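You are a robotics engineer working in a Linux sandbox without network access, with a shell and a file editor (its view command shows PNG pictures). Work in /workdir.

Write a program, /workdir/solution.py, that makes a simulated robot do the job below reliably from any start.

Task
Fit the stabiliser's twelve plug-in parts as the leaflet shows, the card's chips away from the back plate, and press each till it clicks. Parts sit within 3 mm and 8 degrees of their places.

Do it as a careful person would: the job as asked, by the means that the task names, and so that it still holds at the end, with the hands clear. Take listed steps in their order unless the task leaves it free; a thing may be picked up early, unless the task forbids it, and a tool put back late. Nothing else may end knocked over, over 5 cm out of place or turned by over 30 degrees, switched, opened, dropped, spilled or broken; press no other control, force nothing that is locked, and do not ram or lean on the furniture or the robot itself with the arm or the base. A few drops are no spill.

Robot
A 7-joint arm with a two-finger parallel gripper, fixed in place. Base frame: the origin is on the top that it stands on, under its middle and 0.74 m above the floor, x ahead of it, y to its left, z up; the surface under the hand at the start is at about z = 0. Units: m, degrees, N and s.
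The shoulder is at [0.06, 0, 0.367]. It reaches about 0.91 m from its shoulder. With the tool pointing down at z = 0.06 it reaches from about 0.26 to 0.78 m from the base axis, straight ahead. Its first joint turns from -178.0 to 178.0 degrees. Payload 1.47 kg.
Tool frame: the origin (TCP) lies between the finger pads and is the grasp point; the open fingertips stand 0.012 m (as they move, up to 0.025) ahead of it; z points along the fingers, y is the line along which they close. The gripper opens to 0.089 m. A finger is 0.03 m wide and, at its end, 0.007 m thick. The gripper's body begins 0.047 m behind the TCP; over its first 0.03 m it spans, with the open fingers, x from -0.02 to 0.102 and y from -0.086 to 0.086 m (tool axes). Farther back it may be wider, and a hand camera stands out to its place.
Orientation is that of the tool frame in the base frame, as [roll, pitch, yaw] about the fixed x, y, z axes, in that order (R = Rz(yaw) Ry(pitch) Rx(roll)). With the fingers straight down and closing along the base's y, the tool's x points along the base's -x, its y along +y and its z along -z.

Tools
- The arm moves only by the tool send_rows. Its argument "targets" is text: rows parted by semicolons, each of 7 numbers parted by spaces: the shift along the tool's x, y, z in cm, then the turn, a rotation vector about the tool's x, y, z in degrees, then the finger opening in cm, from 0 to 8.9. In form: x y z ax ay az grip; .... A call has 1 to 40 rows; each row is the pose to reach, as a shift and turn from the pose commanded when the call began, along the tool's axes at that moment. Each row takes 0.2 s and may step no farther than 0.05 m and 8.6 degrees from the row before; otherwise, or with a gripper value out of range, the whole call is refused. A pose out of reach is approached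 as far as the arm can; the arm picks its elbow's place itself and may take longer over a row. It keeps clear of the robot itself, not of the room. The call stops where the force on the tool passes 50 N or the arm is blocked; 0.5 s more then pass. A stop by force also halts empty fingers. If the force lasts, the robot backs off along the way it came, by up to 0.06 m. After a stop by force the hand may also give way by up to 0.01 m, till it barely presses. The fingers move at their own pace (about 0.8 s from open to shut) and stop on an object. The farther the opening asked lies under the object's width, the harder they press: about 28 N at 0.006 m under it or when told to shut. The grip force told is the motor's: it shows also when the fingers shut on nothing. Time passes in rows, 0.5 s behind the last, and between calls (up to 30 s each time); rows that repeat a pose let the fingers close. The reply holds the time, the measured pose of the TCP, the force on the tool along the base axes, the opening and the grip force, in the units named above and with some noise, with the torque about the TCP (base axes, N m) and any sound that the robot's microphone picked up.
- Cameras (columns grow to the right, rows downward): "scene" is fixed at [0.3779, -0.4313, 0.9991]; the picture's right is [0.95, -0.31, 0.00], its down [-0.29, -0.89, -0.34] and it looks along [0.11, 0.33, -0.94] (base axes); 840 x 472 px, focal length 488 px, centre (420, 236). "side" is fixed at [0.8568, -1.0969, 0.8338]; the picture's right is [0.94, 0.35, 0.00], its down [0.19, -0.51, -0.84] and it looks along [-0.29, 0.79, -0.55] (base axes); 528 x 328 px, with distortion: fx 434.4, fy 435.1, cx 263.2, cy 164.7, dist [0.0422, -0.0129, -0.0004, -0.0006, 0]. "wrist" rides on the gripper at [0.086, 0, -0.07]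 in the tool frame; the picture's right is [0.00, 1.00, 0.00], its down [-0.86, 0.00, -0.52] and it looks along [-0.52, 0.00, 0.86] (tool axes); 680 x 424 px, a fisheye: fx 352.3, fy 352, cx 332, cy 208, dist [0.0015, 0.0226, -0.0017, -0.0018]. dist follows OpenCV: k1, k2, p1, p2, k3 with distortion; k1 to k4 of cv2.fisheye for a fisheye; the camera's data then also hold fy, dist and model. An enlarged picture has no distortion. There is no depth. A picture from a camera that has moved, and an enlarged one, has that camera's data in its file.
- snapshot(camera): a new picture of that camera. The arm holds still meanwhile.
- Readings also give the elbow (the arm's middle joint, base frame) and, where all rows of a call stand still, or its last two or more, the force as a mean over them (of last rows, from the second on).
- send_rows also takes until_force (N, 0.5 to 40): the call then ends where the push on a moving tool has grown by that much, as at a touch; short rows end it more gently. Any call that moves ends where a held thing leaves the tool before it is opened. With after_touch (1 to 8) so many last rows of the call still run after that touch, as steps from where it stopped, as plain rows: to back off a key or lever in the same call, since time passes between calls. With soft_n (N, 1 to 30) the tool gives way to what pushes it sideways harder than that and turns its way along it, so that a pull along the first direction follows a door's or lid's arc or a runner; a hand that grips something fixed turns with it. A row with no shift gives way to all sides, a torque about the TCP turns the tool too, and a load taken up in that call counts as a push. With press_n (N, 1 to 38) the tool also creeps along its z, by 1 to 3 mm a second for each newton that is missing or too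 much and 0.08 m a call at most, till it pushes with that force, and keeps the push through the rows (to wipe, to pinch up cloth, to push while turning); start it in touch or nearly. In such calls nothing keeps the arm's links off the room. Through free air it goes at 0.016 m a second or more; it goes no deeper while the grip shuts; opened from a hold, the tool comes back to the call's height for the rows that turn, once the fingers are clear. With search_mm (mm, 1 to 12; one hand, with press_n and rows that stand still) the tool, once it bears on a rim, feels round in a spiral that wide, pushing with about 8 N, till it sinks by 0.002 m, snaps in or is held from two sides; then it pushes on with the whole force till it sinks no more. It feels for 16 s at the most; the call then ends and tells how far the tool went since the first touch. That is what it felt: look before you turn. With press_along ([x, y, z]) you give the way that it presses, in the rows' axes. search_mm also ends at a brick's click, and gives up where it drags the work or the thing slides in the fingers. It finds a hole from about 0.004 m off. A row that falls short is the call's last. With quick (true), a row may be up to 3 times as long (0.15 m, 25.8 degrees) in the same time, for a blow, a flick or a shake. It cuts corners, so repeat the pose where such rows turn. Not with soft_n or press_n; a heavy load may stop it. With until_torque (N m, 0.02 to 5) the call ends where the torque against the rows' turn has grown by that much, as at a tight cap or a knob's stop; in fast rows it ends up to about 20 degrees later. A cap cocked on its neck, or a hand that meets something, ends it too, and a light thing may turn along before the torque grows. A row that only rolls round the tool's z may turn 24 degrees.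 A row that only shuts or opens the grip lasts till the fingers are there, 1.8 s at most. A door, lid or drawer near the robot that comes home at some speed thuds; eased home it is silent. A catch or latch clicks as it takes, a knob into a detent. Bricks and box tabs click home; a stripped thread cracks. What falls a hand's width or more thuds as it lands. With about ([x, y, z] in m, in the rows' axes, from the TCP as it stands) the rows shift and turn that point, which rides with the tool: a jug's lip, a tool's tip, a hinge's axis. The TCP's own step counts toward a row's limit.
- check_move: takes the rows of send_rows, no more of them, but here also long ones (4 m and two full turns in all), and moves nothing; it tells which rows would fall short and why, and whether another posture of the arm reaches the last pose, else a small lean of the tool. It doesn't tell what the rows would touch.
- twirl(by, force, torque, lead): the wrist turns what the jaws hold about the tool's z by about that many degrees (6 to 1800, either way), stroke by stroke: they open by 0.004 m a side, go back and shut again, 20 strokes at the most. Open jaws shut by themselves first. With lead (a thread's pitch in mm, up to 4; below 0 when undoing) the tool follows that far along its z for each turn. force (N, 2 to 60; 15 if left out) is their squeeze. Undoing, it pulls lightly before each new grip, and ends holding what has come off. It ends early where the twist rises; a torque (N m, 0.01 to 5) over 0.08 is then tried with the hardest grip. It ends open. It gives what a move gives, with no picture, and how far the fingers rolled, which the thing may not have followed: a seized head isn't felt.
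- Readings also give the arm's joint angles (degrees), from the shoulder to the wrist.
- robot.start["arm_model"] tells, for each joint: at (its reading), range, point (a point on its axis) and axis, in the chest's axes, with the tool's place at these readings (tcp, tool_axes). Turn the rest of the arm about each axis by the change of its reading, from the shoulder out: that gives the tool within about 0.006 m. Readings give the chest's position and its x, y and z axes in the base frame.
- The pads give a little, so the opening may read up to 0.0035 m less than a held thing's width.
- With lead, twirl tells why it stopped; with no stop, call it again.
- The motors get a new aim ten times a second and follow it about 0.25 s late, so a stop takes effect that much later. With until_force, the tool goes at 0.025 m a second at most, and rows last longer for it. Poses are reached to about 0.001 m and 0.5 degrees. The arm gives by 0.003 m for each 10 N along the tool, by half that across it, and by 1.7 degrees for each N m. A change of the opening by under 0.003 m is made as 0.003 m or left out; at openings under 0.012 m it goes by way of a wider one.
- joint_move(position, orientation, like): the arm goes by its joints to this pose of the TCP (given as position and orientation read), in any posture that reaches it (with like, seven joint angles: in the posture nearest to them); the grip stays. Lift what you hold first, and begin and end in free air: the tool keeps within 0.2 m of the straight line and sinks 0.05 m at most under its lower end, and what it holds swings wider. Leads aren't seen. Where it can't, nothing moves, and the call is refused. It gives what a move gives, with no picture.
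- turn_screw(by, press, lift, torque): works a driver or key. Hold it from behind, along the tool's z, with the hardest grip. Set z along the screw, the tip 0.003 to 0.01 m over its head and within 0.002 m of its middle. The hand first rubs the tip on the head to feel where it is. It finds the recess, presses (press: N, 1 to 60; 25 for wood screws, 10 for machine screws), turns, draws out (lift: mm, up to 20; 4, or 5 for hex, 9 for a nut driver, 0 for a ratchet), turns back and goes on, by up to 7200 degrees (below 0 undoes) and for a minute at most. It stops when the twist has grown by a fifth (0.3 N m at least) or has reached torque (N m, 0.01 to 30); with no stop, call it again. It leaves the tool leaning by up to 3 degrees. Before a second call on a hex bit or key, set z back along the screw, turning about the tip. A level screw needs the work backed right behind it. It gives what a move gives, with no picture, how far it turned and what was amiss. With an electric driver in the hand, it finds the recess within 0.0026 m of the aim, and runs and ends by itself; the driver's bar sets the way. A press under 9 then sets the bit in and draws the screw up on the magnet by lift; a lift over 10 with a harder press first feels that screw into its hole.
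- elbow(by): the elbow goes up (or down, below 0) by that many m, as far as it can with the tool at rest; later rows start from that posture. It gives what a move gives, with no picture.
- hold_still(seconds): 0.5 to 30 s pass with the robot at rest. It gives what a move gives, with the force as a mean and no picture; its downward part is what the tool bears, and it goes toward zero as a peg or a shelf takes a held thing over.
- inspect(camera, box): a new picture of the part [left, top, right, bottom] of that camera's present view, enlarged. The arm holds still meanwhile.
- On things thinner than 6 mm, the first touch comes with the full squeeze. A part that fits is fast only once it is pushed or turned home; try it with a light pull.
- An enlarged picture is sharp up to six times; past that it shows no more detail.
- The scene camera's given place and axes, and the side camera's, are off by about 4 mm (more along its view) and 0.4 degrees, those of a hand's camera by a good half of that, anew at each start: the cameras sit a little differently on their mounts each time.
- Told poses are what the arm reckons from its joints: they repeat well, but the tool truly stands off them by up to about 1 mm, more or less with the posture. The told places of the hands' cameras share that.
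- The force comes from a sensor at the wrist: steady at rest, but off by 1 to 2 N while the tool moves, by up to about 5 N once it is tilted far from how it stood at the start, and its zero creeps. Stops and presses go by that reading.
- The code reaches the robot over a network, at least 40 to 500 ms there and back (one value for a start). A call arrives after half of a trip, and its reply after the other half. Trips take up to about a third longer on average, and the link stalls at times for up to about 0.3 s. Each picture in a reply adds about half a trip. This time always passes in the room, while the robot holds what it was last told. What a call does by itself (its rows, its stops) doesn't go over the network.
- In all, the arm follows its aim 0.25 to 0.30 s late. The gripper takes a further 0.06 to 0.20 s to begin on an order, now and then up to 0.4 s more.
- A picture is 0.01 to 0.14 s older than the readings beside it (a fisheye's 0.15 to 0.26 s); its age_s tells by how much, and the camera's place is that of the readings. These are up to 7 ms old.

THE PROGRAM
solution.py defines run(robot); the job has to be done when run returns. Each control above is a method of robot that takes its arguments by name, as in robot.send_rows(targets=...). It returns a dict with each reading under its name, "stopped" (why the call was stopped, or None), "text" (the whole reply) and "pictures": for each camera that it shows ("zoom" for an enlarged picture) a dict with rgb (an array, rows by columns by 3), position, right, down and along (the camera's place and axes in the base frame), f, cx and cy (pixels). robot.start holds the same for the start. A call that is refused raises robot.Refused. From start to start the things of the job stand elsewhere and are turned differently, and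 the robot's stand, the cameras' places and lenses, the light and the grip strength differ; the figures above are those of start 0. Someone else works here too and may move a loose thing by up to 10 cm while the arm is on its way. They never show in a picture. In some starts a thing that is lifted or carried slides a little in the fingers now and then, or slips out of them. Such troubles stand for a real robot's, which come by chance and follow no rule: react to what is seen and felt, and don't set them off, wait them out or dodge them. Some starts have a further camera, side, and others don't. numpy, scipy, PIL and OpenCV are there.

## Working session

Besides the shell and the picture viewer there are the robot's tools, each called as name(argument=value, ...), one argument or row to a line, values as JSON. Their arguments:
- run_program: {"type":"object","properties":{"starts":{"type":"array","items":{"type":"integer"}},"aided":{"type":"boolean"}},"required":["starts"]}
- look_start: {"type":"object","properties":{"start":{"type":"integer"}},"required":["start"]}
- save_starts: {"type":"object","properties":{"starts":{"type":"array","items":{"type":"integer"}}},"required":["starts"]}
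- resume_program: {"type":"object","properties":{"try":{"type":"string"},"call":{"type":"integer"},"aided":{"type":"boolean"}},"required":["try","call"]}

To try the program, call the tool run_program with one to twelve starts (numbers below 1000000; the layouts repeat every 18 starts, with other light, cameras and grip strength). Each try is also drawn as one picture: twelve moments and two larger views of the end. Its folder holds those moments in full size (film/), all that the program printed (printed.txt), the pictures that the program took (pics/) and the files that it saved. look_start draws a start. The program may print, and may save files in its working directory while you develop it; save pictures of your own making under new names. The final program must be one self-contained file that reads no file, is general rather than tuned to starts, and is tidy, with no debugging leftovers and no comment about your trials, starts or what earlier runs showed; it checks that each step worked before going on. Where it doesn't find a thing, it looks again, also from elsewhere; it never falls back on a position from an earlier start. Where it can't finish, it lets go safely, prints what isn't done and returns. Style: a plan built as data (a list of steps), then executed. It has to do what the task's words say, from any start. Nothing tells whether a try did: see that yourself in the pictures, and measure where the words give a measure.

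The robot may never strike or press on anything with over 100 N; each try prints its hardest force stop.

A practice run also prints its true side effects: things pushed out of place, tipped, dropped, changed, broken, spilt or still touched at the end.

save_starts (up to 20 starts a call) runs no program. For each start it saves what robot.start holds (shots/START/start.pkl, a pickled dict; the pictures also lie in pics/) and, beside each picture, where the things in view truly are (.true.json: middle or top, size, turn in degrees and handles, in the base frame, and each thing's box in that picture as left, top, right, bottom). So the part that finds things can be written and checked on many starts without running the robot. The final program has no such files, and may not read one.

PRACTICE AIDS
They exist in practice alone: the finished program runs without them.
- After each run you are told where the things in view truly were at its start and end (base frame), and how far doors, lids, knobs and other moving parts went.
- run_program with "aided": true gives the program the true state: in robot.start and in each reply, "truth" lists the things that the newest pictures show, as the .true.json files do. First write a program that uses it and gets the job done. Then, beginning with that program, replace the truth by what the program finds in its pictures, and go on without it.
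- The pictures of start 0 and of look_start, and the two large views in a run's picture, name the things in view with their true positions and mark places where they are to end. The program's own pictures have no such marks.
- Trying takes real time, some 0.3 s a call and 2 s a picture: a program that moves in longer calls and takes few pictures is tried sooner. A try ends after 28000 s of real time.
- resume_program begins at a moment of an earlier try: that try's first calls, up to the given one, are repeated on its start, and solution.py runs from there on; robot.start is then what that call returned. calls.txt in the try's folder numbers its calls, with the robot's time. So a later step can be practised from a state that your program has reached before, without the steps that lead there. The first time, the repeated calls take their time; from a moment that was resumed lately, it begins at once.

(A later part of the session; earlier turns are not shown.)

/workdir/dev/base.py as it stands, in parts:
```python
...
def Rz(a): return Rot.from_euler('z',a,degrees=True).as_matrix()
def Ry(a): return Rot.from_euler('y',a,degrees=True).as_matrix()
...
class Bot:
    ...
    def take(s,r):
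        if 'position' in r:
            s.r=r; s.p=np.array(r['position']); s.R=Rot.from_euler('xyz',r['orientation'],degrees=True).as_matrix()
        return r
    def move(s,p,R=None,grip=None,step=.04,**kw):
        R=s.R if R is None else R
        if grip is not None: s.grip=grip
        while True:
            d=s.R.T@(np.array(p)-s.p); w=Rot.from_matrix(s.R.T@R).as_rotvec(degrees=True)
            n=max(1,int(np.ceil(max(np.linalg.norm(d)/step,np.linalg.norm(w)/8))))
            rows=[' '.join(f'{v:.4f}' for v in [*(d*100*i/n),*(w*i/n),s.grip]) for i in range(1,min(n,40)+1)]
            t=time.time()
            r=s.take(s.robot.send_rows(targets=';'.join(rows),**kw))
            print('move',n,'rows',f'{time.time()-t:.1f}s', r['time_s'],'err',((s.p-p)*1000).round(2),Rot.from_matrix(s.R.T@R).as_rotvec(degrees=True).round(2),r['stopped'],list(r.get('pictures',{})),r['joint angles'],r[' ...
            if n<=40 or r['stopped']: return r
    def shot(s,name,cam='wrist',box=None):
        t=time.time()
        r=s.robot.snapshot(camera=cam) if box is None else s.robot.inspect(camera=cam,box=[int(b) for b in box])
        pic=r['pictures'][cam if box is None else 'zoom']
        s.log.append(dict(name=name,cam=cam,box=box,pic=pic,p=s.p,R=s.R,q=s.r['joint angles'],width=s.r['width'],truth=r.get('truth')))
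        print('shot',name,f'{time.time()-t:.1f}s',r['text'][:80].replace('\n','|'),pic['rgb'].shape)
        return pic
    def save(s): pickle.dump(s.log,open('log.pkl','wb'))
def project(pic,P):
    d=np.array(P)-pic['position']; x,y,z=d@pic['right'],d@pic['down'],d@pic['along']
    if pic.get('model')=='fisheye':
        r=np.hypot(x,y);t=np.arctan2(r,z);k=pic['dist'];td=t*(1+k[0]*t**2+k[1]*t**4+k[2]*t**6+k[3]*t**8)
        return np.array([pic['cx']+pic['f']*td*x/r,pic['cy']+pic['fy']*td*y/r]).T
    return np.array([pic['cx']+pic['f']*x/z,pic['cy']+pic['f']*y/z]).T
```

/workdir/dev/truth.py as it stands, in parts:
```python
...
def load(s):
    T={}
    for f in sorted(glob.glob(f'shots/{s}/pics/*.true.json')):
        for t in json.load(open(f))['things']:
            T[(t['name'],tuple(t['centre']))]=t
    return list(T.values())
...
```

```bash
cd /workdir; d=$(ls -d runs/* | tail -1); ls $d; cat $d/printed.txt | cut -c1-400
```

```text
calls.txt
film
film.png
log.pkl
pics
printed.txt
solution.py
/workdir/runs/004_start0 ['.link', 'solution.py', 'printed.txt', 'pics']
move 4 rows 0.5s 1.6 err [-0.1 -0.8  0.4] [-0.  0.  0.] None [] [55.6, -6.3, -37.5, 145.8, -6.0, 39.4, -157.1] [0.2, -0.1, -0.1] 0.0888 0.1
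time_s: 1.6
position: [0.4199, 0.1192, 0.2004]
orientation: [-180.0, 0.0, -180.0]
wrist_force: [0.2, -0.1, -0.1]
wrist_torque: [0.02, 0.02, 0.0]
width: 0.0888
grip_force: 0.1
joint angles: [55.6, -6.3, -37.5, 145.8, -6.0, 39.4, -157.1]
elbow: [0.092, -0.0108, 0.6629]
joints allow a turn about the tool's z of: [330.0, -20.0]
chest position: [-0.0001, -0.0, 0.367]
chest axes: [[1.0, 0.0, 0.0], [0.0, 1.0, 0.0], [0.0, 0.0, 1.0]]
move 1 rows 0.3s 2.4 err [ 0.2  0.4 -1. ] [-0.   0.   0.1] None [] [55.7, -6.0, -37.5, 145.8, -5.8, 39.1, -157.2] [-0.1, 0.0, 0.1] 0.0888 0.0
move 1 rows 0.2s 3.3 err [-0.1  0.6  0.5] [-0.   0.1  0. ] None [] [55.6, -6.3, -37.4, 145.7, -6.0, 39.3, -157.0] [0.1, 0.3, 0.3] 0.0888 0.1
move 1 rows 0.2s 4.1 err [-0.3 -0.6  0.3] [-0.   0.1  0. ] None [] [55.5, -6.4, -37.5, 145.8, -6.1, 39.4, -157.1] [0.4, 0.2, 0.2] 0.0888 0.0
shot w8.9 0.8s taken (424, 680, 3)
shot s8.9 0.4s 5.89 times; it has an f, cx and cy of its own (328, 528, 3)
move 1 rows 0.3s 5.8 err [0.1 0.5 0.3] [-0.   0.1  0. ] None [] [55.6, -6.2, -37.4, 145.7, -6.0, 39.3, -157.0] [0.3, 0.3, 0.1] 0.0601 0.1
move 1 rows 0.4s 6.7 err [-0.1  0.5 -1. ] [ 0.1 -0.4 -0. ] None [] [55.8, -5.7, -37.6, 145.4, -5.1, 39.6, -157.9] [0.2, -0.2, 0.0] 0.0601 0.1
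shot w6 0.7s taken (424, 680, 3)
shot s6 0.4s 5.89 times; it has an f, cx and cy of its own (328, 528, 3)
move 1 rows 0.4s 8.4 err [ 0.5 -0.6  0.6] [0.  0.1 0.1] None [] [55.5, -6.4, -37.4, 145.8, -6.1, 39.4, -157.1] [0.4, 0.1, 0.2] 0.04 0.1
move 1 rows 0.3s 9.2 err [-0.7 -0.3 -0.5] [0.  0.1 0.1] None [] [55.5, -6.3, -37.4, 146.0, -6.1, 39.2, -157.0] [0.5, 0.2, 0.1] 0.04 0.0
shot w4 0.7s taken (424, 680, 3)
shot s4 0.3s 5.89 times; it has an f, cx and cy of its own (328, 528, 3)
move 1 rows 0.4s 10.9 err [0.7 0.3 0.7] [-0.   0.1 -0.4] None [] [55.5, -6.2, -37.3, 145.6, -5.9, 39.4, -156.6] [0.4, 0.1, 0.1] 0.03 0.0
move 1 rows 0.4s 11.8 err [-0.6 -0.4 -0.4] [0.  0.1 0.1] None [] [55.4, -6.3, -37.4, 146.0, -6.1, 39.1, -157.1] [0.5, 0.1, -0.2] 0.03 0.1
shot w3 0.7s taken (424, 680, 3)
shot s3 0.4s 5.89 times; it has an f, cx and cy of its own (328, 528, 3)
move 1 rows 0.3s 13.5 err [0.2 0.3 0.2] [ 0.2 -0.4  0.1] None [] [55.6, -5.9, -37.5, 145.4, -5.2, 39.8, -157.8] [0.1, 0.1, 0.4] 0.02 0.1
move 1 rows 0.2s 14.4 err [0.2 0.4 0.1] [-0.4 -0.1  0. ] None [] [55.5, -6.0, -37.1, 145.5, -6.3, 39.7, -156.7] [0.2, 0.2, 0.1] 0.02 0.1
shot w2 0.7s taken (424, 680, 3)
shot s2 0.4s 5.89 times; it has an f, cx and cy of its own (328, 528, 3)
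move 1 rows 0.4s 16.0 err [ 0.1 -0.4  0.1] [0.  0.1 0.1] None [] [55.4, -6.3, -37.3, 145.8, -6.0, 39.3, -157.2] [0.4, 0.3, 0.0] 0.0099 0.0
move 1 rows 0.4s 16.9 err [ 0.1 -0.4  0.1] [0.  0.1 0.1] None [] [55.4, -6.3, -37.3, 145.8, -6.0, 39.3, -157.2] [0.3, 0.3, 0.1] 0.0099 0.1
shot w1 0.7s taken (424, 680, 3)
shot s1 0.3s 5.89 times; it has an f, cx and cy of its own (328, 528, 3)
move 1 rows 0.4s 18.5 err [0.4 0.4 0.1] [-0.   0.1 -0.5] None [] [55.4, -6.1, -37.2, 145.7, -5.9, 39.2, -156.6] [0.4, 0.0, 0.0] 0.0 23.1
move 1 rows 0.3s 19.4 err [-1.  -0.3  0.1] [0.  0.1 0.1] None [] [55.4, -6.5, -37.2, 146.0, -6.1, 39.2, -157.0] [0.5, 0.0, -0.1] 0.0 22.4
shot w0 0.7s taken (424, 680, 3)
shot s0 0.4s 5.89 times; it has an f, cx and cy of its own (328, 528, 3)
{'stopped': None, 'text': 'would fall short: row 2 (row 2: the arm is stretched; short by 0.145 m and 0.0 degrees; no clear posture reaches the last pose from here)', 'would fall short': 'row 2 (row 2: the arm is stretched; short by 0.145 m and 0.0 degrees; no clear posture reaches the last pose from here)', 'pictures': {}}
move 3 rows 0.5s 21.2 err [ 1.   0.1 -1.1] [ 0.3 -0.   0.2] None [] [70.8, -24.3, -72.3, 147.7, -33.0, 45.3, -175.4] [0.2, 0.3, -0.1] 0.0 22.8
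move 1 rows 0.4s 22.1 err [-0.4  0.6  0.4] [-0.2 -0.3  0. ] None [] [71.3, -25.6, -72.3, 147.6, -35.0, 46.6, -173.5] [0.4, 0.3, 0.2] 0.0 23.3
shot s20_0 0.3s 5.88 times; it has an f, cx and cy of its own (328, 528, 3)
move 1 rows 0.5s 23.6 err [ 0.  -0.8  0.1] [ 0.2 -0.   0.1] None [] [72.1, -27.0, -73.5, 147.5, -36.2, 47.0, -173.0] [0.3, -0.1, 0.0] 0.0248 0.1
move 1 rows 0.3s 24.4 err [0.4 0.1 0.1] [0.2 0.1 0.1] None [] [73.2, -28.3, -74.4, 147.3, -37.8, 47.7, -171.7] [0.5, 0.2, 0.0] 0.0248 0.1
shot s20_2.5 0.3s 5.88 times; it has an f, cx and cy of its own (328, 528, 3)
move 1 rows 0.4s 26.0 err [-0.7  0.6  0.1] [-0.5  0.1 -0.4] None [] [73.7, -29.6, -74.5, 147.5, -40.0, 48.5, -169.2] [0.5, 0.1, 0.2] 0.0448 0.1
move 1 rows 0.3s 26.8 err [ 0.7 -0.1 -0.1] [ 0.2 -0.   0.1] None [] [75.2, -31.4, -76.1, 146.8, -41.3, 49.7, -169.1] [0.4, 0.1, 0.0] 0.0448 0.0
shot s20_4.5 0.5s 5.88 times; it has an f, cx and cy of its own (328, 528, 3)
move 1 rows 0.4s 28.4 err [ 0.2 -0.5 -0.4] [-0.2 -0.2  0.1] None [] [76.0, -32.6, -76.7, 146.6, -42.9, 50.8, -167.8] [0.3, 0.1, 0.0] 0.0888 0.1
move 1 rows 0.2s 29.2 err [-0.5  0.8  0.5] [0.2 0.1 0. ] None [] [76.3, -34.5, -76.8, 146.7, -44.3, 51.7, -166.8] [0.3, 0.2, 0.1] 0.0888 0.1
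shot s20_8.9 0.4s 5.88 times; it has an f, cx and cy of its own (328, 528, 3)
shot s20_all 0.3s 2.01 times; it has an f, cx and cy of its own (328, 528, 3)
move 12 rows 0.8s 32.7 err [ 0.4  0.  -0.5] [-0.   0.1 -0.2] None [] [63.0, -18.1, -64.3, 148.5, -24.7, 42.3, -91.2] [0.4, 0.2, 0.1] 0.0 20.6
move 1 rows 0.4s 33.6 err [-0.5 -0.8  0.6] [ 0.   0.1 -0. ] None [] [62.4, -18.7, -63.9, 148.7, -25.3, 42.6, -91.1] [0.5, 0.5, -0.1] 0.0 20.5
shot s-70_0 0.3s 5.88 times; it has an f, cx and cy of its own (328, 528, 3)
move 1 rows 0.3s 35.1 err [-0.5  0.2 -0.5] [ 0.   0.1 -0. ] None [] [62.7, -18.3, -64.1, 148.7, -25.0, 42.3, -91.1] [0.0, 0.2, -0.2] 0.0248 0.0
move 1 rows 0.2s 36.0 err [ 0.9 -0.1  0.3] [ 0.   0.1 -0. ] None [] [62.8, -18.3, -64.2, 148.5, -24.8, 42.4, -91.3] [0.0, 0.3, -0.2] 0.0248 0.0
shot s-70_2.5 0.3s 5.88 times; it has an f, cx and cy of its own (328, 528, 3)
move 1 rows 0.3s 37.5 err [-0.4  0.1 -0.9] [ 0.3 -0.3 -0. ] None [] [62.7, -18.6, -64.4, 148.9, -24.8, 42.0, -91.5] [0.3, 0.5, 0.0] 0.0448 0.1
move 1 rows 0.2s 38.4 err [-0.1  0.1  0.5] [-0.4 -0.2  0. ] None [] [63.2, -18.2, -64.4, 148.2, -24.3, 42.9, -91.7] [0.1, 0.3, -0.2] 0.0448 0.0
shot s-70_4.5 0.4s 5.88 times; it has an f, cx and cy of its own (328, 528, 3)
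move 1 rows 0.3s 39.9 err [-0.4 -0.1  0.2] [-0.   0.1 -0. ] None [] [62.5, -18.5, -63.8, 148.7, -25.1, 42.4, -91.1] [0.4, 0.4, -0.1] 0.0888 0.0
move 1 rows 0.2s 40.8 err [ 0.7 -0.4 -0.1] [-0.   0.2 -0. ] None [] [62.7, -18.2, -64.1, 148.5, -24.9, 42.3, -91.3] [0.3, 0.2, 0.0] 0.0888 0.0
shot s-70_8.9 0.3s 5.88 times; it has an f, cx and cy of its own (328, 528, 3)
shot s-70_all 0.3s 2.01 times; it has an f, cx and cy of its own (328, 528, 3)
```

```bash
cd /workdir; cat > dev/sheet.py <<'E'
import pickle,sys,numpy as np,cv2,glob
def last(): return sorted(glob.glob('/workdir/runs/*'))[-1]
def sheet(ims,cols,out,labels=None,size=None):
    if size is None: size=(max(i.shape[1] for i in ims),max(i.shape[0] for i in ims))
    T=[]
    for k,i in enumerate(ims):
        s=min(size[0]/i.shape[1],size[1]/i.shape[0])
        if s!=1: i=cv2.resize(i,None,fx=s,fy=s,interpolation=cv2.INTER_AREA if s<1 else cv2.INTER_CUBIC)
        t=np.zeros((size[1],size[0],3),np.uint8);t[:i.shape[0],:i.shape[1]]=i[:size[1],:size[0]]
        if labels: cv2.putText(t,str(labels[k]),(4,16),0,.55,(255,255,0),1,cv2.LINE_AA)
        T.append(t)
    while len(T)%cols: T.append(T[0]*0)
    cv2.imwrite(out,np.vstack([np.hstack(T[i:i+cols]) for i in range(0,len(T),cols)])[...,::-1])
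E
python3 - <<'E'
import sys;sys.path.insert(0,'dev')
from sheet import *
L=pickle.load(open(last()+'/log.pkl','rb'))
S=[l for l in L if l['cam']=='side' and '_' in l['name']]
sheet([l['pic']['rgb'] for l in S],3,'view/a.png',[l['name'] for l in S])
S=[l for l in L if l['name'] in('w8.9','w4','w2','w0')]
sheet([l['pic']['rgb'] for l in S],2,'view/b.png',[l['name'] for l in S])
E
```

```text
(no output)
```

View /workdir/view/a.png

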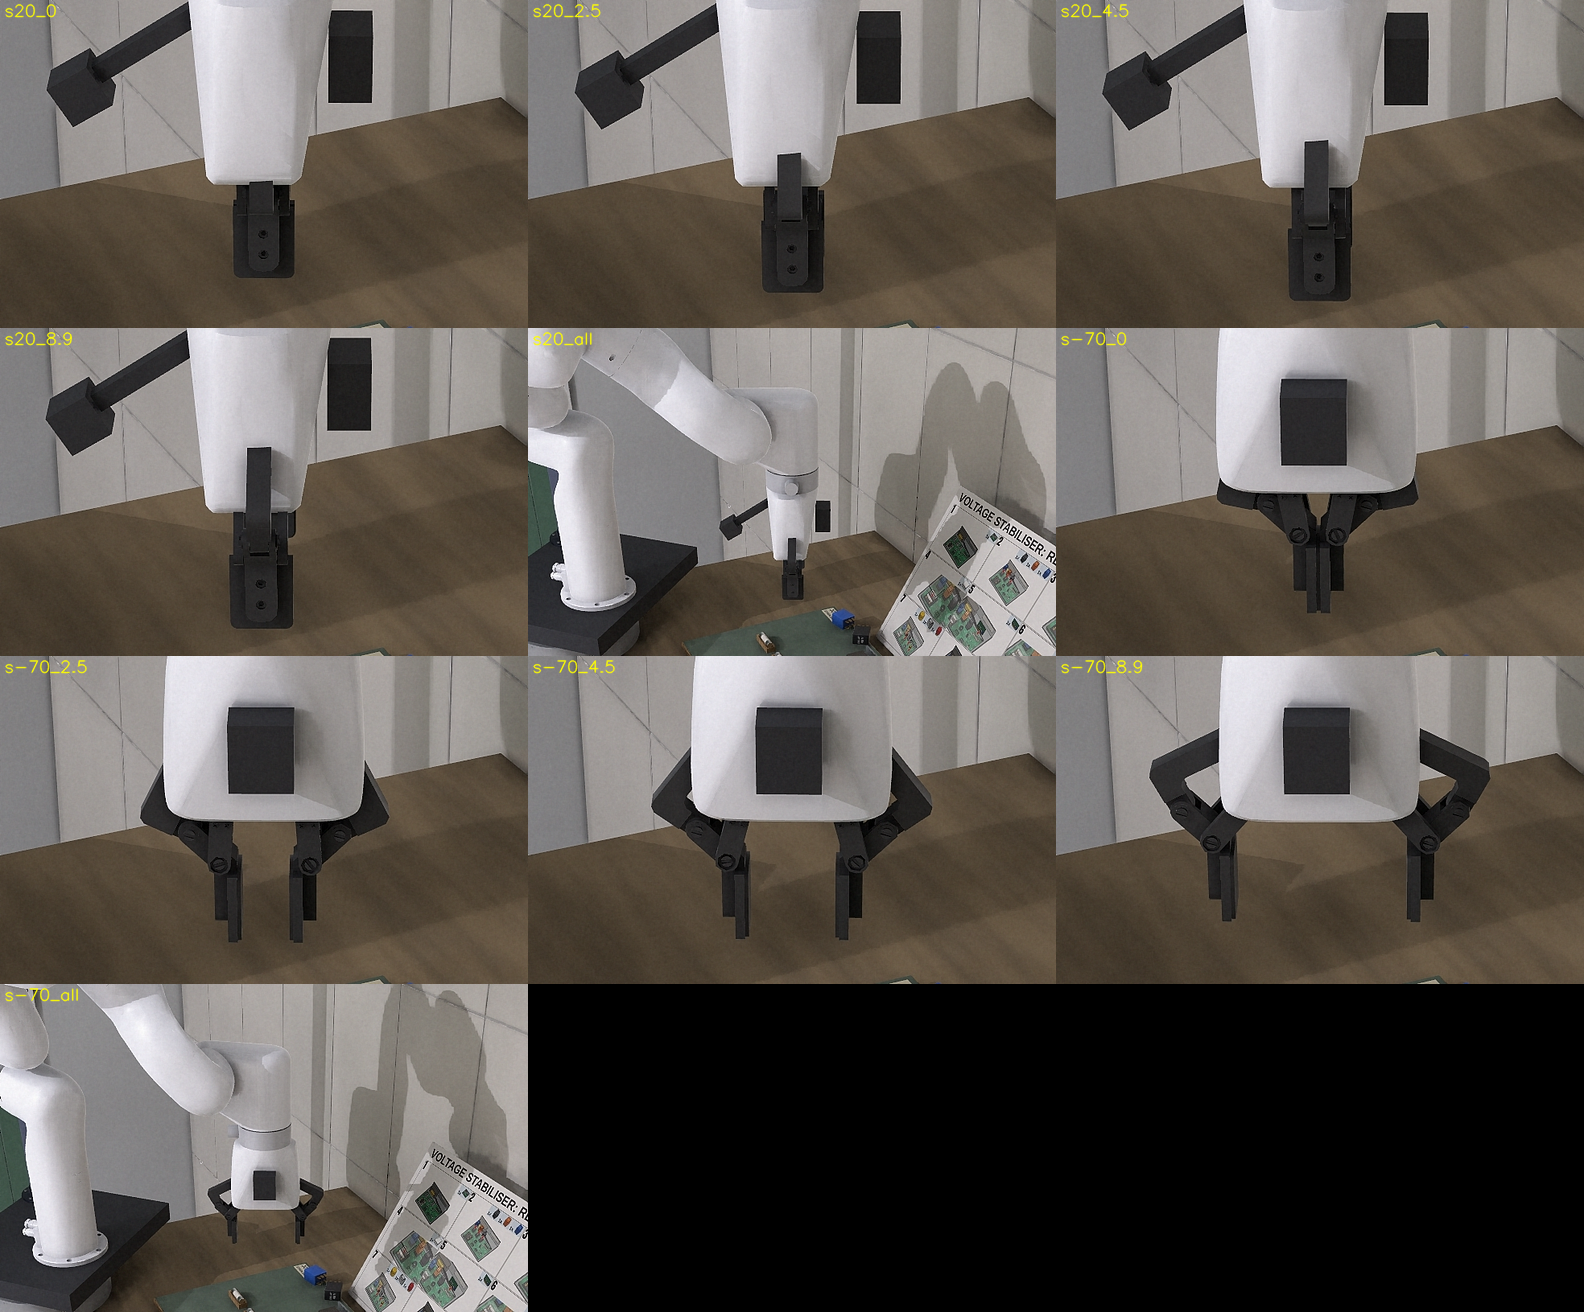

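View /workdir/view/b.png

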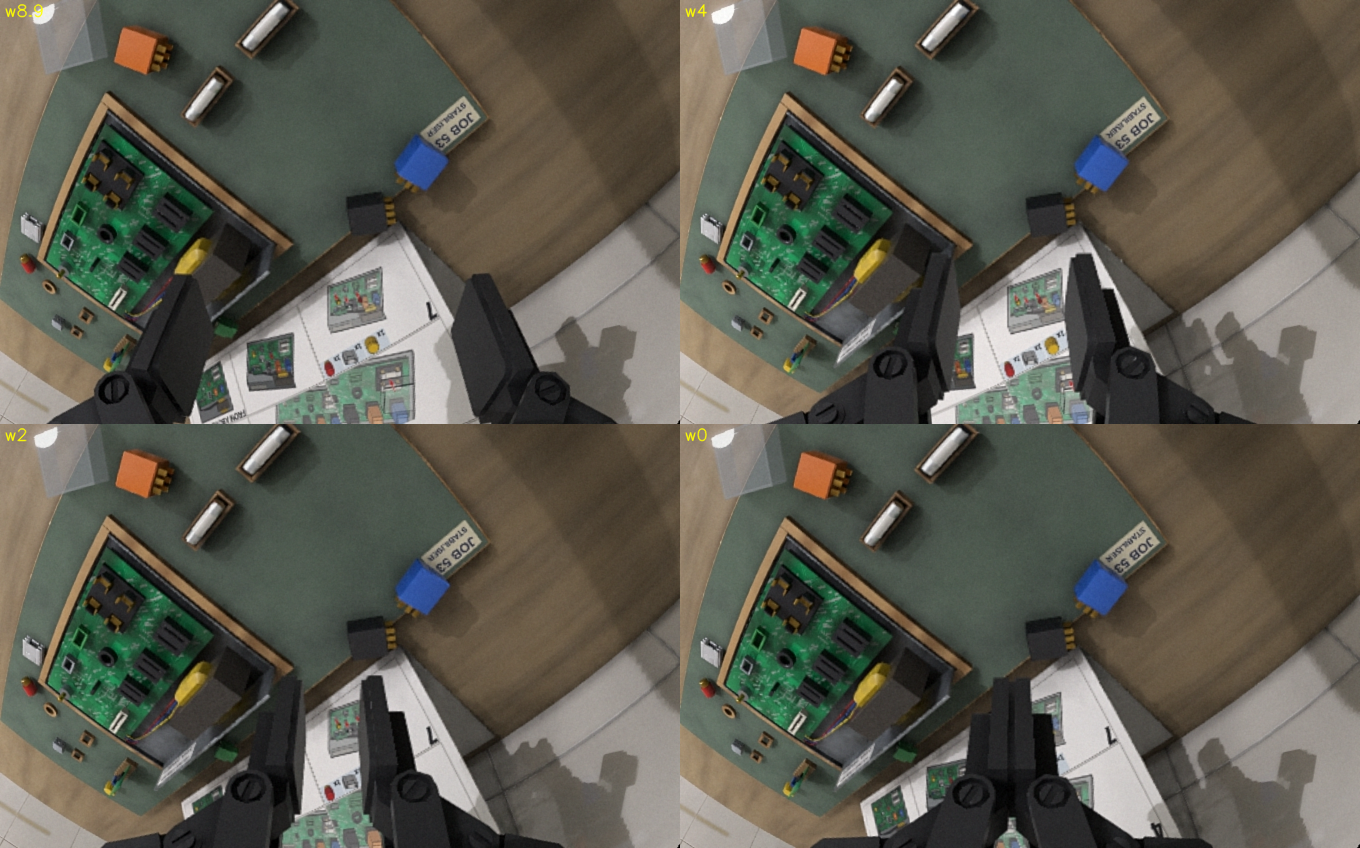

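```bash
cd /workdir
cat > dev/kin0.py <<'E'
import sys;sys.path.insert(0,'dev')
from base import *
for s in (0,1,6):
    st=pickle.load(open(f'shots/{s}/start.pkl','rb'));m=st['arm_model']
    P=np.array(m['point']);A=np.array(m['axis']);q=np.array(m['at']);t=np.array(m['tcp']);R=np.array(m['tool_axes']).T
    for j in range(6,-1,-1):
        M=Rot.from_rotvec(-A[j]*np.radians(q[j])).as_matrix()
        P[j+1:]=(P[j+1:]-P[j])@M.T+P[j];A[j+1:]=A[j+1:]@M.T;t=M@(t-P[j])+P[j];R=M@R
    np.set_printoptions(suppress=True,precision=4)
    print(np.hstack([P,A]));print(t,R.round(3).tolist(),m['tool_axes'],st['orientation'])
E
python3 dev/kin0.py
```

```text
[[ 0.06    0.      0.      0.      0.      1.    ]
 [ 0.06    0.      0.      0.0001  1.      0.    ]
 [ 0.0601 -0.      0.293   0.     -0.      1.    ]
 [ 0.1125  0.      0.293   0.0001  1.      0.    ]
 [ 0.0349 -0.      0.6355 -0.     -0.      1.    ]
 [ 0.0349 -0.      0.6355  0.0001  1.      0.0001]
 [-0.0412 -0.0001  0.7325 -0.0001 -0.0001  1.    ]]
[-0.0412 -0.      0.8823] [[-1.0, -0.0, -0.0], [0.0, -1.0, -0.0], [-0.0, -0.0, 1.0]] [[-1.0, -0.0004, -0.0009], [-0.0004, 1.0, 0.0003], [0.0009, 0.0003, -1.0]] [-180.0, 0.1, -180.0]
[[ 0.06    0.      0.      0.      0.      1.    ]
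 [ 0.06    0.      0.      0.      1.      0.    ]
 [ 0.06   -0.      0.293   0.0001 -0.      1.    ]
 [ 0.1125 -0.      0.293  -0.      0.9999  0.    ]
 [ 0.035  -0.0001  0.6355  0.0001 -0.      0.9999]
 [ 0.035  -0.0001  0.6355 -0.      1.      0.0001]
 [-0.041  -0.0001  0.7326  0.0002 -0.0001  1.    ]]
[-0.041  -0.0001  0.8824] [[-1.0, 0.0, 0.0], [-0.0, -1.0, -0.0], [0.0, -0.0, 1.0]] [[-1.0, -0.0006, 0.0006], [-0.0006, 1.0, -0.0001], [-0.0006, -0.0001, -1.0]] [-180.0, 0.0, -180.0]
[[ 0.06    0.      0.      0.      0.      1.    ]
 [ 0.06    0.      0.      0.      1.      0.    ]
 [ 0.06   -0.      0.293   0.     -0.      1.    ]
 [ 0.1125 -0.      0.2931 -0.0001  1.     -0.    ]
 [ 0.0351  0.      0.6356 -0.      0.0001  1.    ]
 [ 0.0351  0.      0.6356 -0.0001  1.     -0.0001]
 [-0.0408  0.      0.7325  0.      0.0001  1.    ]]
[-0.0409  0.0001  0.8823] [[-1.0, 0.0, 0.0], [-0.0, -1.0, 0.0], [0.0, 0.0, 1.0]] [[-1.0, -0.0003, -0.0009], [-0.0003, 1.0, -0.0015], [0.0009, -0.0015, -1.0]] [-179.9, 0.0, -180.0]
```

```bash
cd /workdir; cat >> dev/base.py <<'E'
CAM_P=np.array([.086,0,-.07]); _t=np.radians(31.2)
CAM_R=np.array([[0,1,0],[-np.cos(_t),0,-np.sin(_t)],[-np.sin(_t),0,np.cos(_t)]]).T
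def view_pose(P,yaw,lean,dist,up=12):
    """tool x azimuth=yaw (deg), lean>0: camera side up"""
    R=Rz(yaw)@Ry(-lean)@np.diag([1.,-1,-1])
    a=np.radians(31.2-up); ray=np.array([-np.sin(a),0,np.cos(a)])
    return np.array(P)-R@(CAM_P+dist*ray),R
def frame(T):
    for t in T:
        if t['name']=='control card':
            R=Rz(t['yaw']); return np.array(t['centre'])*[1,1,0]-R@[.19,.054,0],R,t['yaw']
def zoom_at(b,name,P,half):
    R=b.R@CAM_R;pic=dict(position=b.p+b.R@CAM_P,right=R[:,0],down=R[:,1],along=R[:,2],f=352.3,fy=352,cx=332,cy=208,dist=[0.0015,0.0226,-0.0017,-0.0018],model='fisheye')
    u=project(pic,P);h=max(57,352*half/np.linalg.norm(P-pic['position']))
    u=np.clip(u,h,[680-h,424-h])
    return b.shot(name,'wrist',[u[0]-h,u[1]-h,u[0]+h,u[1]+h])
E
sed -i "s/^            print('move'/            print(file=LOG,end='');LOG.write(repr(r['text'])+'\\\\n');quiet('move'/; s/^        print('shot'/        quiet('shot'/; s/^DOWN=/LOG=open('log.txt','w')\ndef quiet(*a): print(*a,file=LOG,flush=True)\nDOWN=/" dev/base.py
cat dev/base.py - > solution.py <<'E'
def run(robot):
    b=Bot(robot); T=robot.start['truth']; c,RC,a=frame(T)
    W=lambda x,y,z: c+RC@[x,y,z]
    p,R=view_pose(W(0,-.03,.02),a,0,.3)
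    b.take(robot.joint_move(position=list(p),orientation=list(Rot.from_matrix(R).as_euler('xyz',degrees=True)),like=[30,10,0,110,0,60,0]))
    spots={'fuse':(-.075,-.05,.025),'rel':(-.06,.005,.025),'lamp':(0,-.035,.02),'link':(.02,-.06,.02),'card':(.07,.005,.025),'trim':(.085,-.06,.02)}
    for yaw,lean in ((0,0),(-90,0),(-90,-20),(90,15),(150,10),(0,-20)):
        p,R=view_pose(W(0,-.03,.02),a+yaw,lean,.27); b.move(p,R); b.move(p,R)
        b.shot(f'all_{yaw}_{lean}'); zoom_at(b,f'pcb_{yaw}_{lean}',W(0,-.02,.02),.13)
        for k,v in spots.items():
            p,R=view_pose(W(*v),a+yaw,lean,.17); b.move(p,R)
            zoom_at(b,f'{k}_{yaw}_{lean}',W(*v),.04)
        b.move(b.p+[0,0,.1])
    for t in T:
        if 'stabil' in t['name']: continue
        P=np.array(t['centre'])
        for yaw,lean in ((-90,-10),(0,-10),(90,0),(170,-15)):
            p,R=view_pose(P,a+yaw,lean,.175)
            if np.hypot(*p[:2])>.76 or (yaw==90 and (RC.T@(P-c))[1]>.07): continue
            b.move(b.p*[1,1,0]+[0,0,.14]); b.move(p*[1,1,0]+[0,0,.14],R); b.move(p,R)
            zoom_at(b,f"{t['name']}_{yaw}",P,.03 if max(t['size'])<.05 else .045)
    b.move(b.p*[1,1,0]+[0,0,.25])
    for k,(x,z) in enumerate([(.13,.045),(0,.045),(-.13,.045),(.13,.115),(0,.115),(-.13,.115),(0,.19),(.13,.19)]):
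        P=W(x,.162+.7*z,z)
        p,R=view_pose(P,a-90,-20,.26); b.move(p,R); zoom_at(b,f'leaf{k}',P,.055)
    b.save()
E
```

```text
(no output)
```

run_program(
  starts=[26],
  aided=true,
)

```text
start 26: the program ran to its end; ended at 251 s after 280 calls; force stops 0; side effects: none; picture: runs/005_start26/film.png
truly, at the start (base frame, m): blue relay middle [0.342, 0.13, 0.022], turned 142.0 degrees; orange relay middle [0.211, 0.315, 0.03], turned 0.0 degrees; black relay middle [0.339, 0.292, 0.022], turned 145.0 degrees; cartridge fuse middle [0.305, 0.24, 0.023], turned 0.0 degrees; cartridge fuse middle [0.235, 0.24, 0.023], turned 0.0 degrees; fuse cover middle [0.274, 0.16, 0.023], turned -46.0 degrees; control card middle [0.68, 0.326, 0.034], turned 0.0 degrees; green link block middle [0.703, 0.4, 0.018], turned -12.0 degrees; grey link block middle [0.592, 0.135, 0.018], turned 123.0 degrees; pilot lamp middle [0.658, 0.091, 0.013], turned -96.0 degrees; heat sink middle [0.484, 0.143, 0.016], turned 118.0 degrees; trimmer cap middle [0.74, 0.334, 0.019], turned 68.0 degrees; stabiliser chassis middle [0.49, 0.272, 0.036], turned 0.0 degrees; stabiliser leaflet middle [0.487, 0.527, 0.133], turned 0.0 degrees; stabiliser job board middle [0.49, 0.26, 0.011], turned 0.0 degrees
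truly, at the end (base frame, m): blue relay middle [0.342, 0.13, 0.022], turned 142.0 degrees; orange relay middle [0.211, 0.315, 0.03], turned 0.0 degrees; black relay middle [0.339, 0.292, 0.022], turned 145.0 degrees; cartridge fuse middle [0.305, 0.24, 0.023], turned 0.0 degrees; cartridge fuse middle [0.235, 0.24, 0.023], turned 0.0 degrees; fuse cover middle [0.274, 0.16, 0.023], turned -46.0 degrees; control card middle [0.68, 0.326, 0.034], turned 0.0 degrees; green link block middle [0.703, 0.4, 0.018], turned -12.0 degrees; grey link block middle [0.592, 0.135, 0.018], turned 123.0 degrees; pilot lamp middle [0.658, 0.091, 0.013], turned -96.0 degrees; heat sink middle [0.484, 0.143, 0.016], turned 118.0 degrees; trimmer cap middle [0.74, 0.334, 0.019], turned 68.0 degrees; stabiliser leaflet middle [0.487, 0.527, 0.133], turned 0.0 degrees; stabiliser chassis middle [0.49, 0.272, 0.036], turned 0.0 degrees; stabiliser job board middle [0.49, 0.26, 0.011], turned 0.0 degrees
```

```bash
cd /workdir; python3 - <<'E'
import sys;sys.path.insert(0,'dev')
from sheet import *
L=pickle.load(open(last()+'/log.pkl','rb'))
print([l['name'] for l in L])
S=[l for l in L if l['name'] in ('fuse_0_0','fuse_-90_-20','rel_-90_0','lamp_-90_-20','card_0_-20','trim_-90_-20')]
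sheet([l['pic']['rgb'] for l in S],3,'view/a.png',[l['name'] for l in S],size=(600,600))
S=[l for l in L if l['name'].startswith('leaf')][:6]
sheet([l['pic']['rgb'][::-1,::-1] for l in S],3,'view/b.png',[l['name'] for l in S],size=(600,600))
E
```

```text
['all_0_0', 'pcb_0_0', 'fuse_0_0', 'rel_0_0', 'lamp_0_0', 'link_0_0', 'card_0_0', 'trim_0_0', 'all_-90_0', 'pcb_-90_0', 'fuse_-90_0', 'rel_-90_0', 'lamp_-90_0', 'link_-90_0', 'card_-90_0', 'trim_-90_0', 'all_-90_-20', 'pcb_-90_-20', 'fuse_-90_-20', 'rel_-90_-20', 'lamp_-90_-20', 'link_-90_-20', 'card_-90_-20', 'trim_-90_-20', 'all_90_15', 'pcb_90_15', 'fuse_90_15', 'rel_90_15', 'lamp_90_15', 'link_90_15', 'card_90_15', 'trim_90_15', 'all_150_10', 'pcb_150_10', 'fuse_150_10', 'rel_150_10', 'lamp_150_10', 'link_150_10', 'card_150_10', 'trim_150_10', 'all_0_-20', 'pcb_0_-20', 'fuse_0_-20', 'rel_0_-20', 'lamp_0_-20', 'link_0_-20', 'card_0_-20', 'trim_0_-20', 'blue relay_-90', 'blue relay_0', 'blue relay_90', 'blue relay_170', 'orange relay_-90', 'orange relay_0', 'orange relay_90', 'orange relay_170', 'black relay_-90', 'black relay_0', 'black relay_90', 'black relay_170', 'cartridge fuse_-90', 'cartridge fuse_0', 'cartridge fuse_90', 'cartridge fuse_170', 'cartridge fuse_-90', 'cartridge fuse_0', 'cartridge fuse_90', 'cartridge fuse_170', 'fuse cover_-90', 'fuse cover_0', 'fuse cover_90', 'fuse cover_170', 'control card_-90', 'control card_0', 'control card_90', 'control card_170', 'grey link block_-90', 'grey link block_0', 'grey link block_90', 'grey link block_170', 'pilot lamp_-90', 'pilot lamp_0', 'pilot lamp_90', 'pilot lamp_170', 'heat sink_-90', 'heat sink_0', 'heat sink_90', 'heat sink_170', 'leaf0', 'leaf1', 'leaf2', 'leaf3', 'leaf4', 'leaf5', 'leaf6', 'leaf7']
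```

View /workdir/view/a.png

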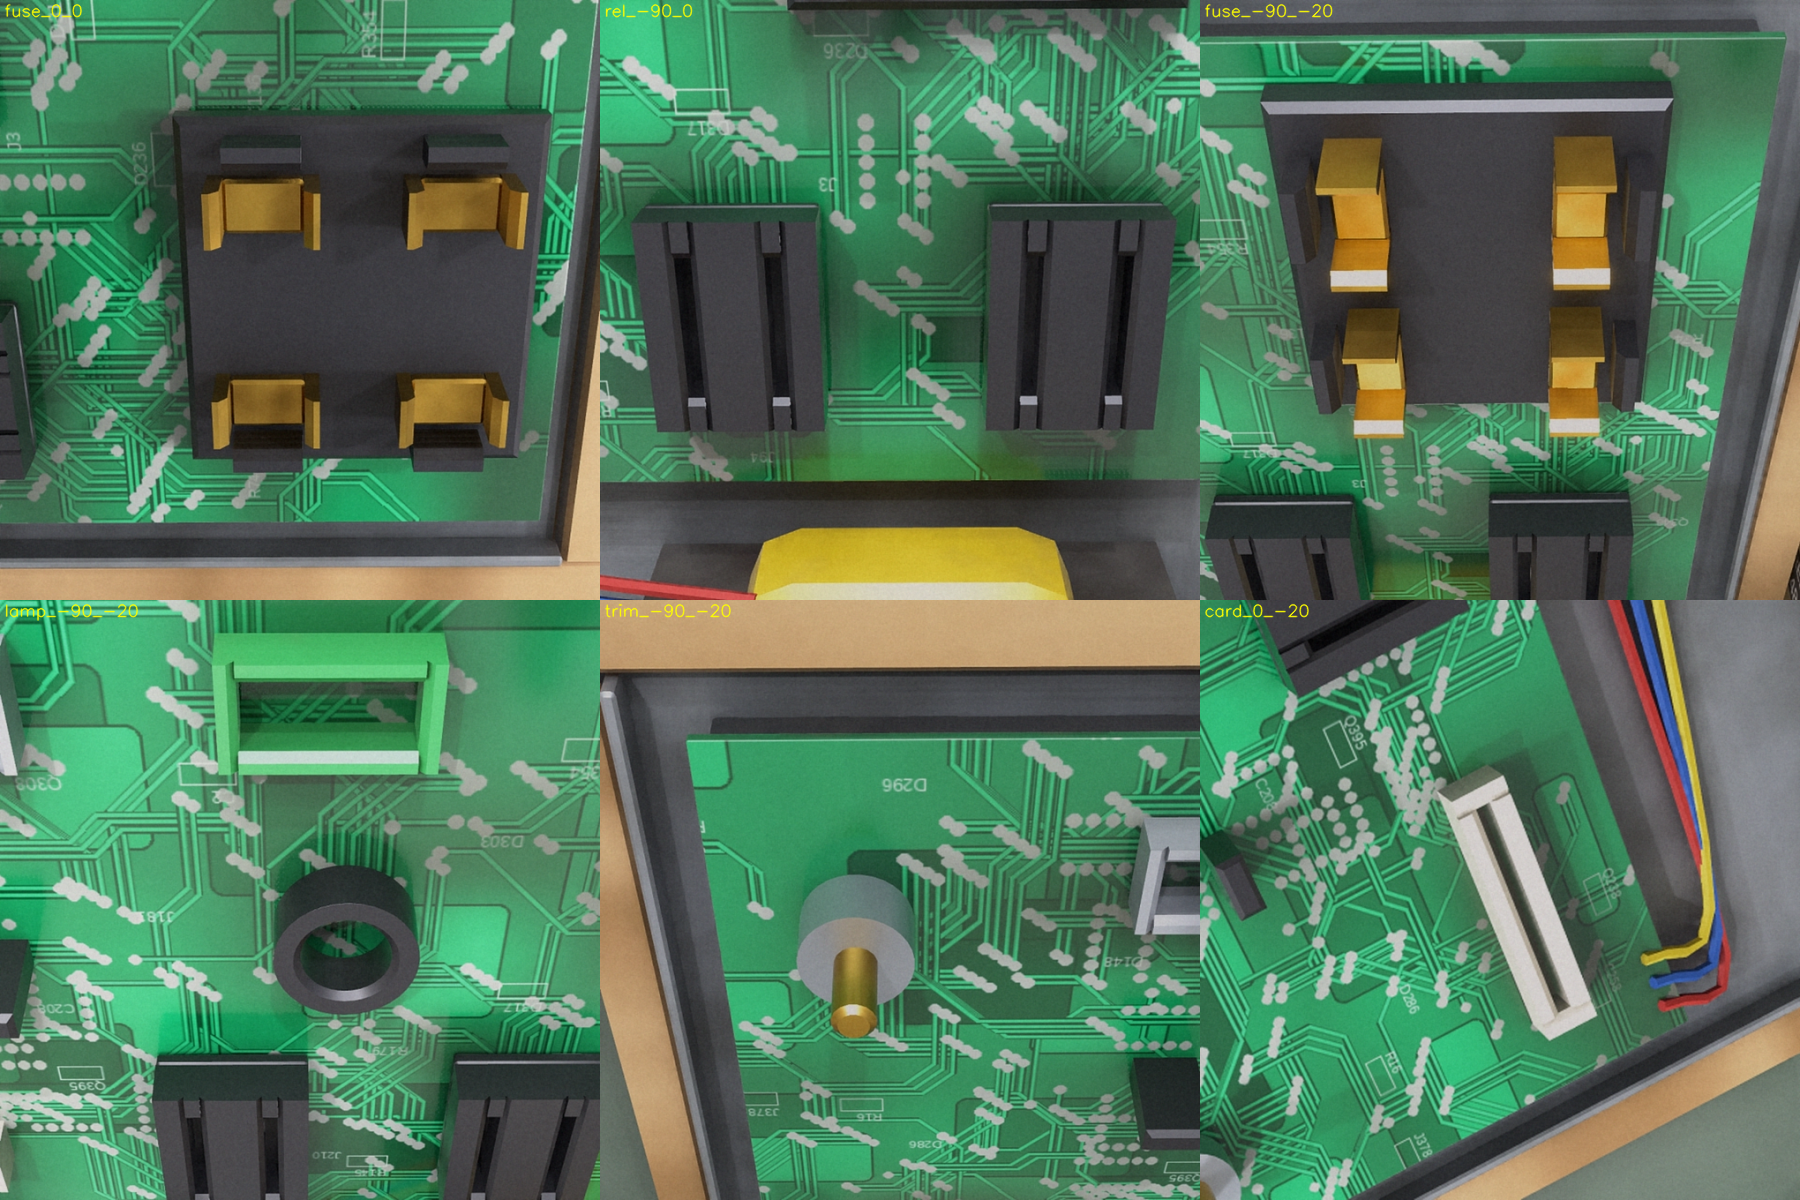

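View /workdir/view/b.png

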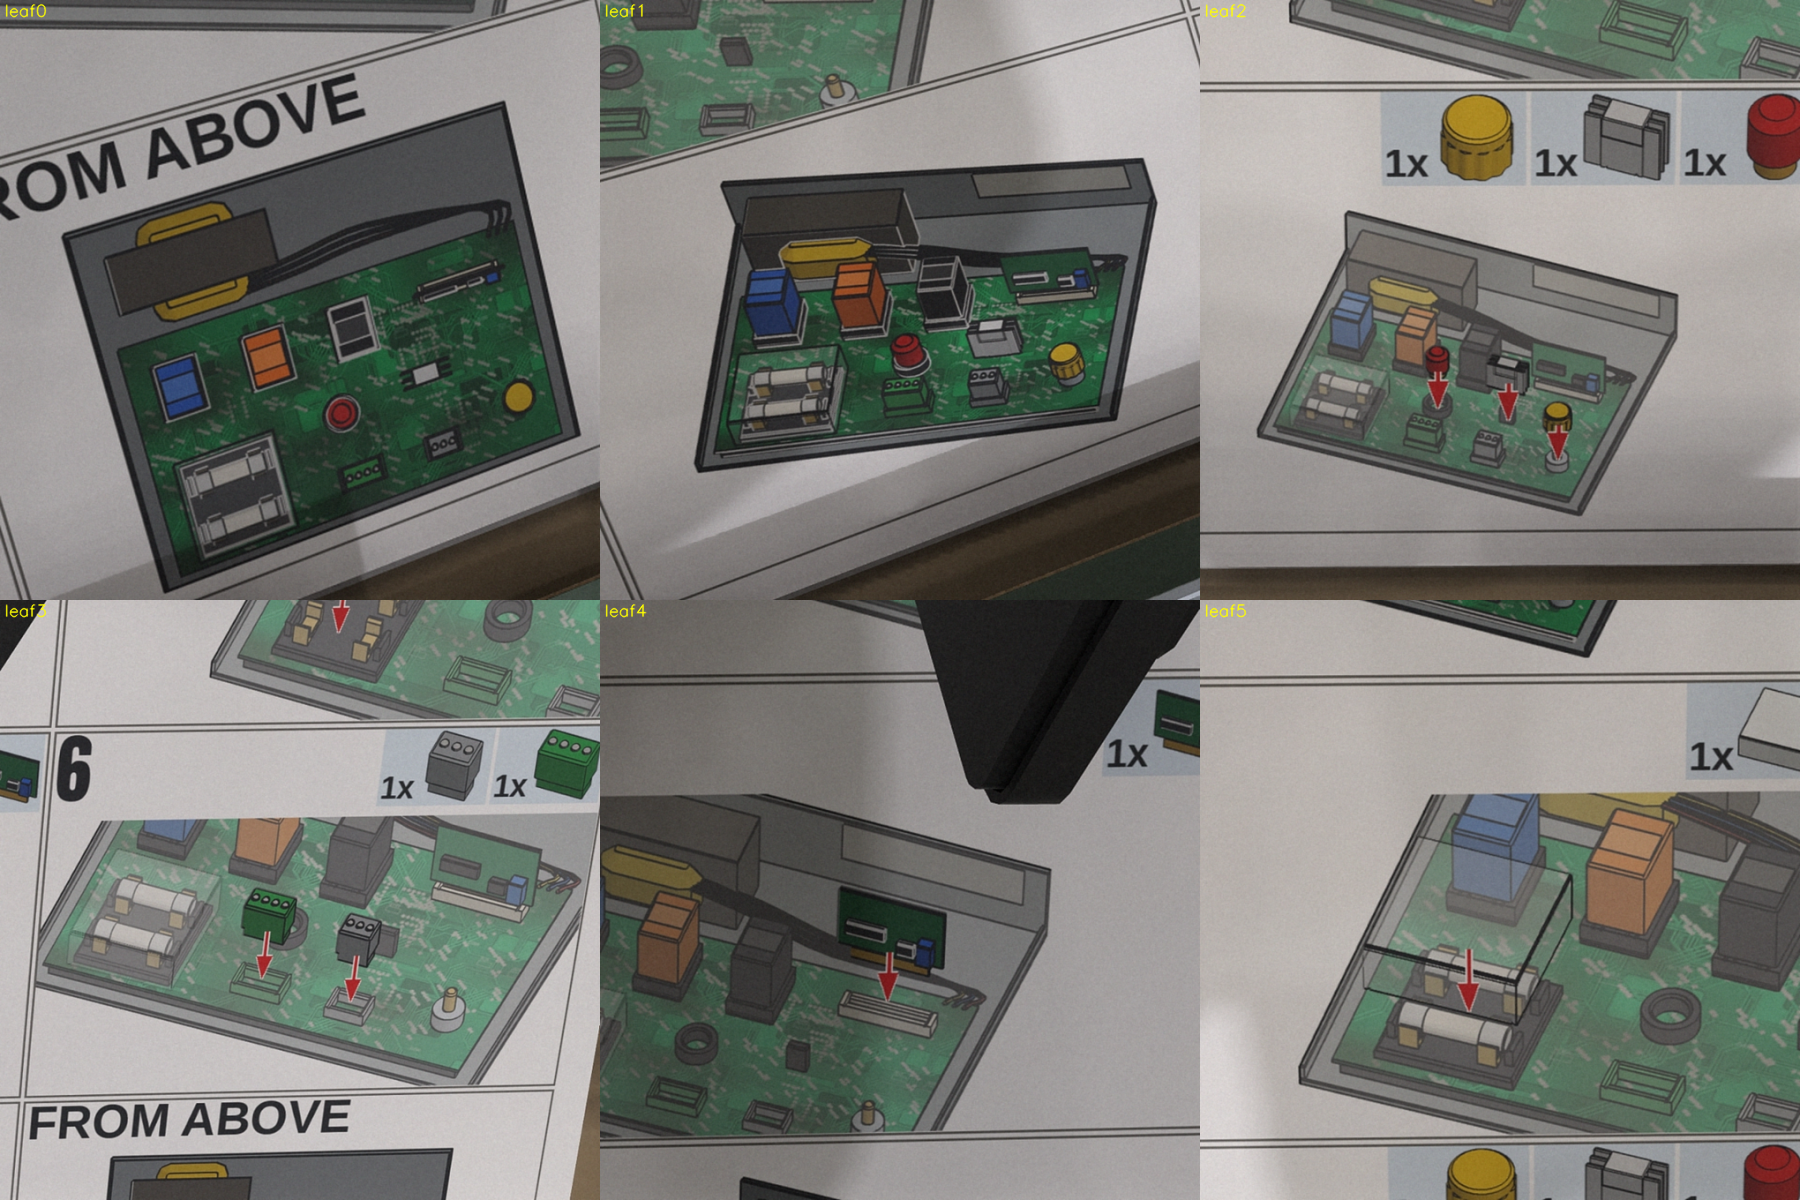

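```bash
cd /workdir; python3 - <<'E'
import sys;sys.path.insert(0,'dev')
from sheet import *
L=pickle.load(open(last()+'/log.pkl','rb'))
N=['blue relay_-90','blue relay_90','orange relay_0','black relay_90','cartridge fuse_-90','fuse cover_-90','fuse cover_0','control card_-90','control card_0','grey link block_-90','grey link block_90','pilot lamp_0','heat sink_-90','heat sink_0','heat sink_90','heat sink_170']
S=[[l for l in L if l['name']==n][0] for n in N]
sheet([l['pic']['rgb'] for l in S],4,'view/a.png',[l['name'] for l in S],size=(420,420))
E
```

```text
(no output)
```

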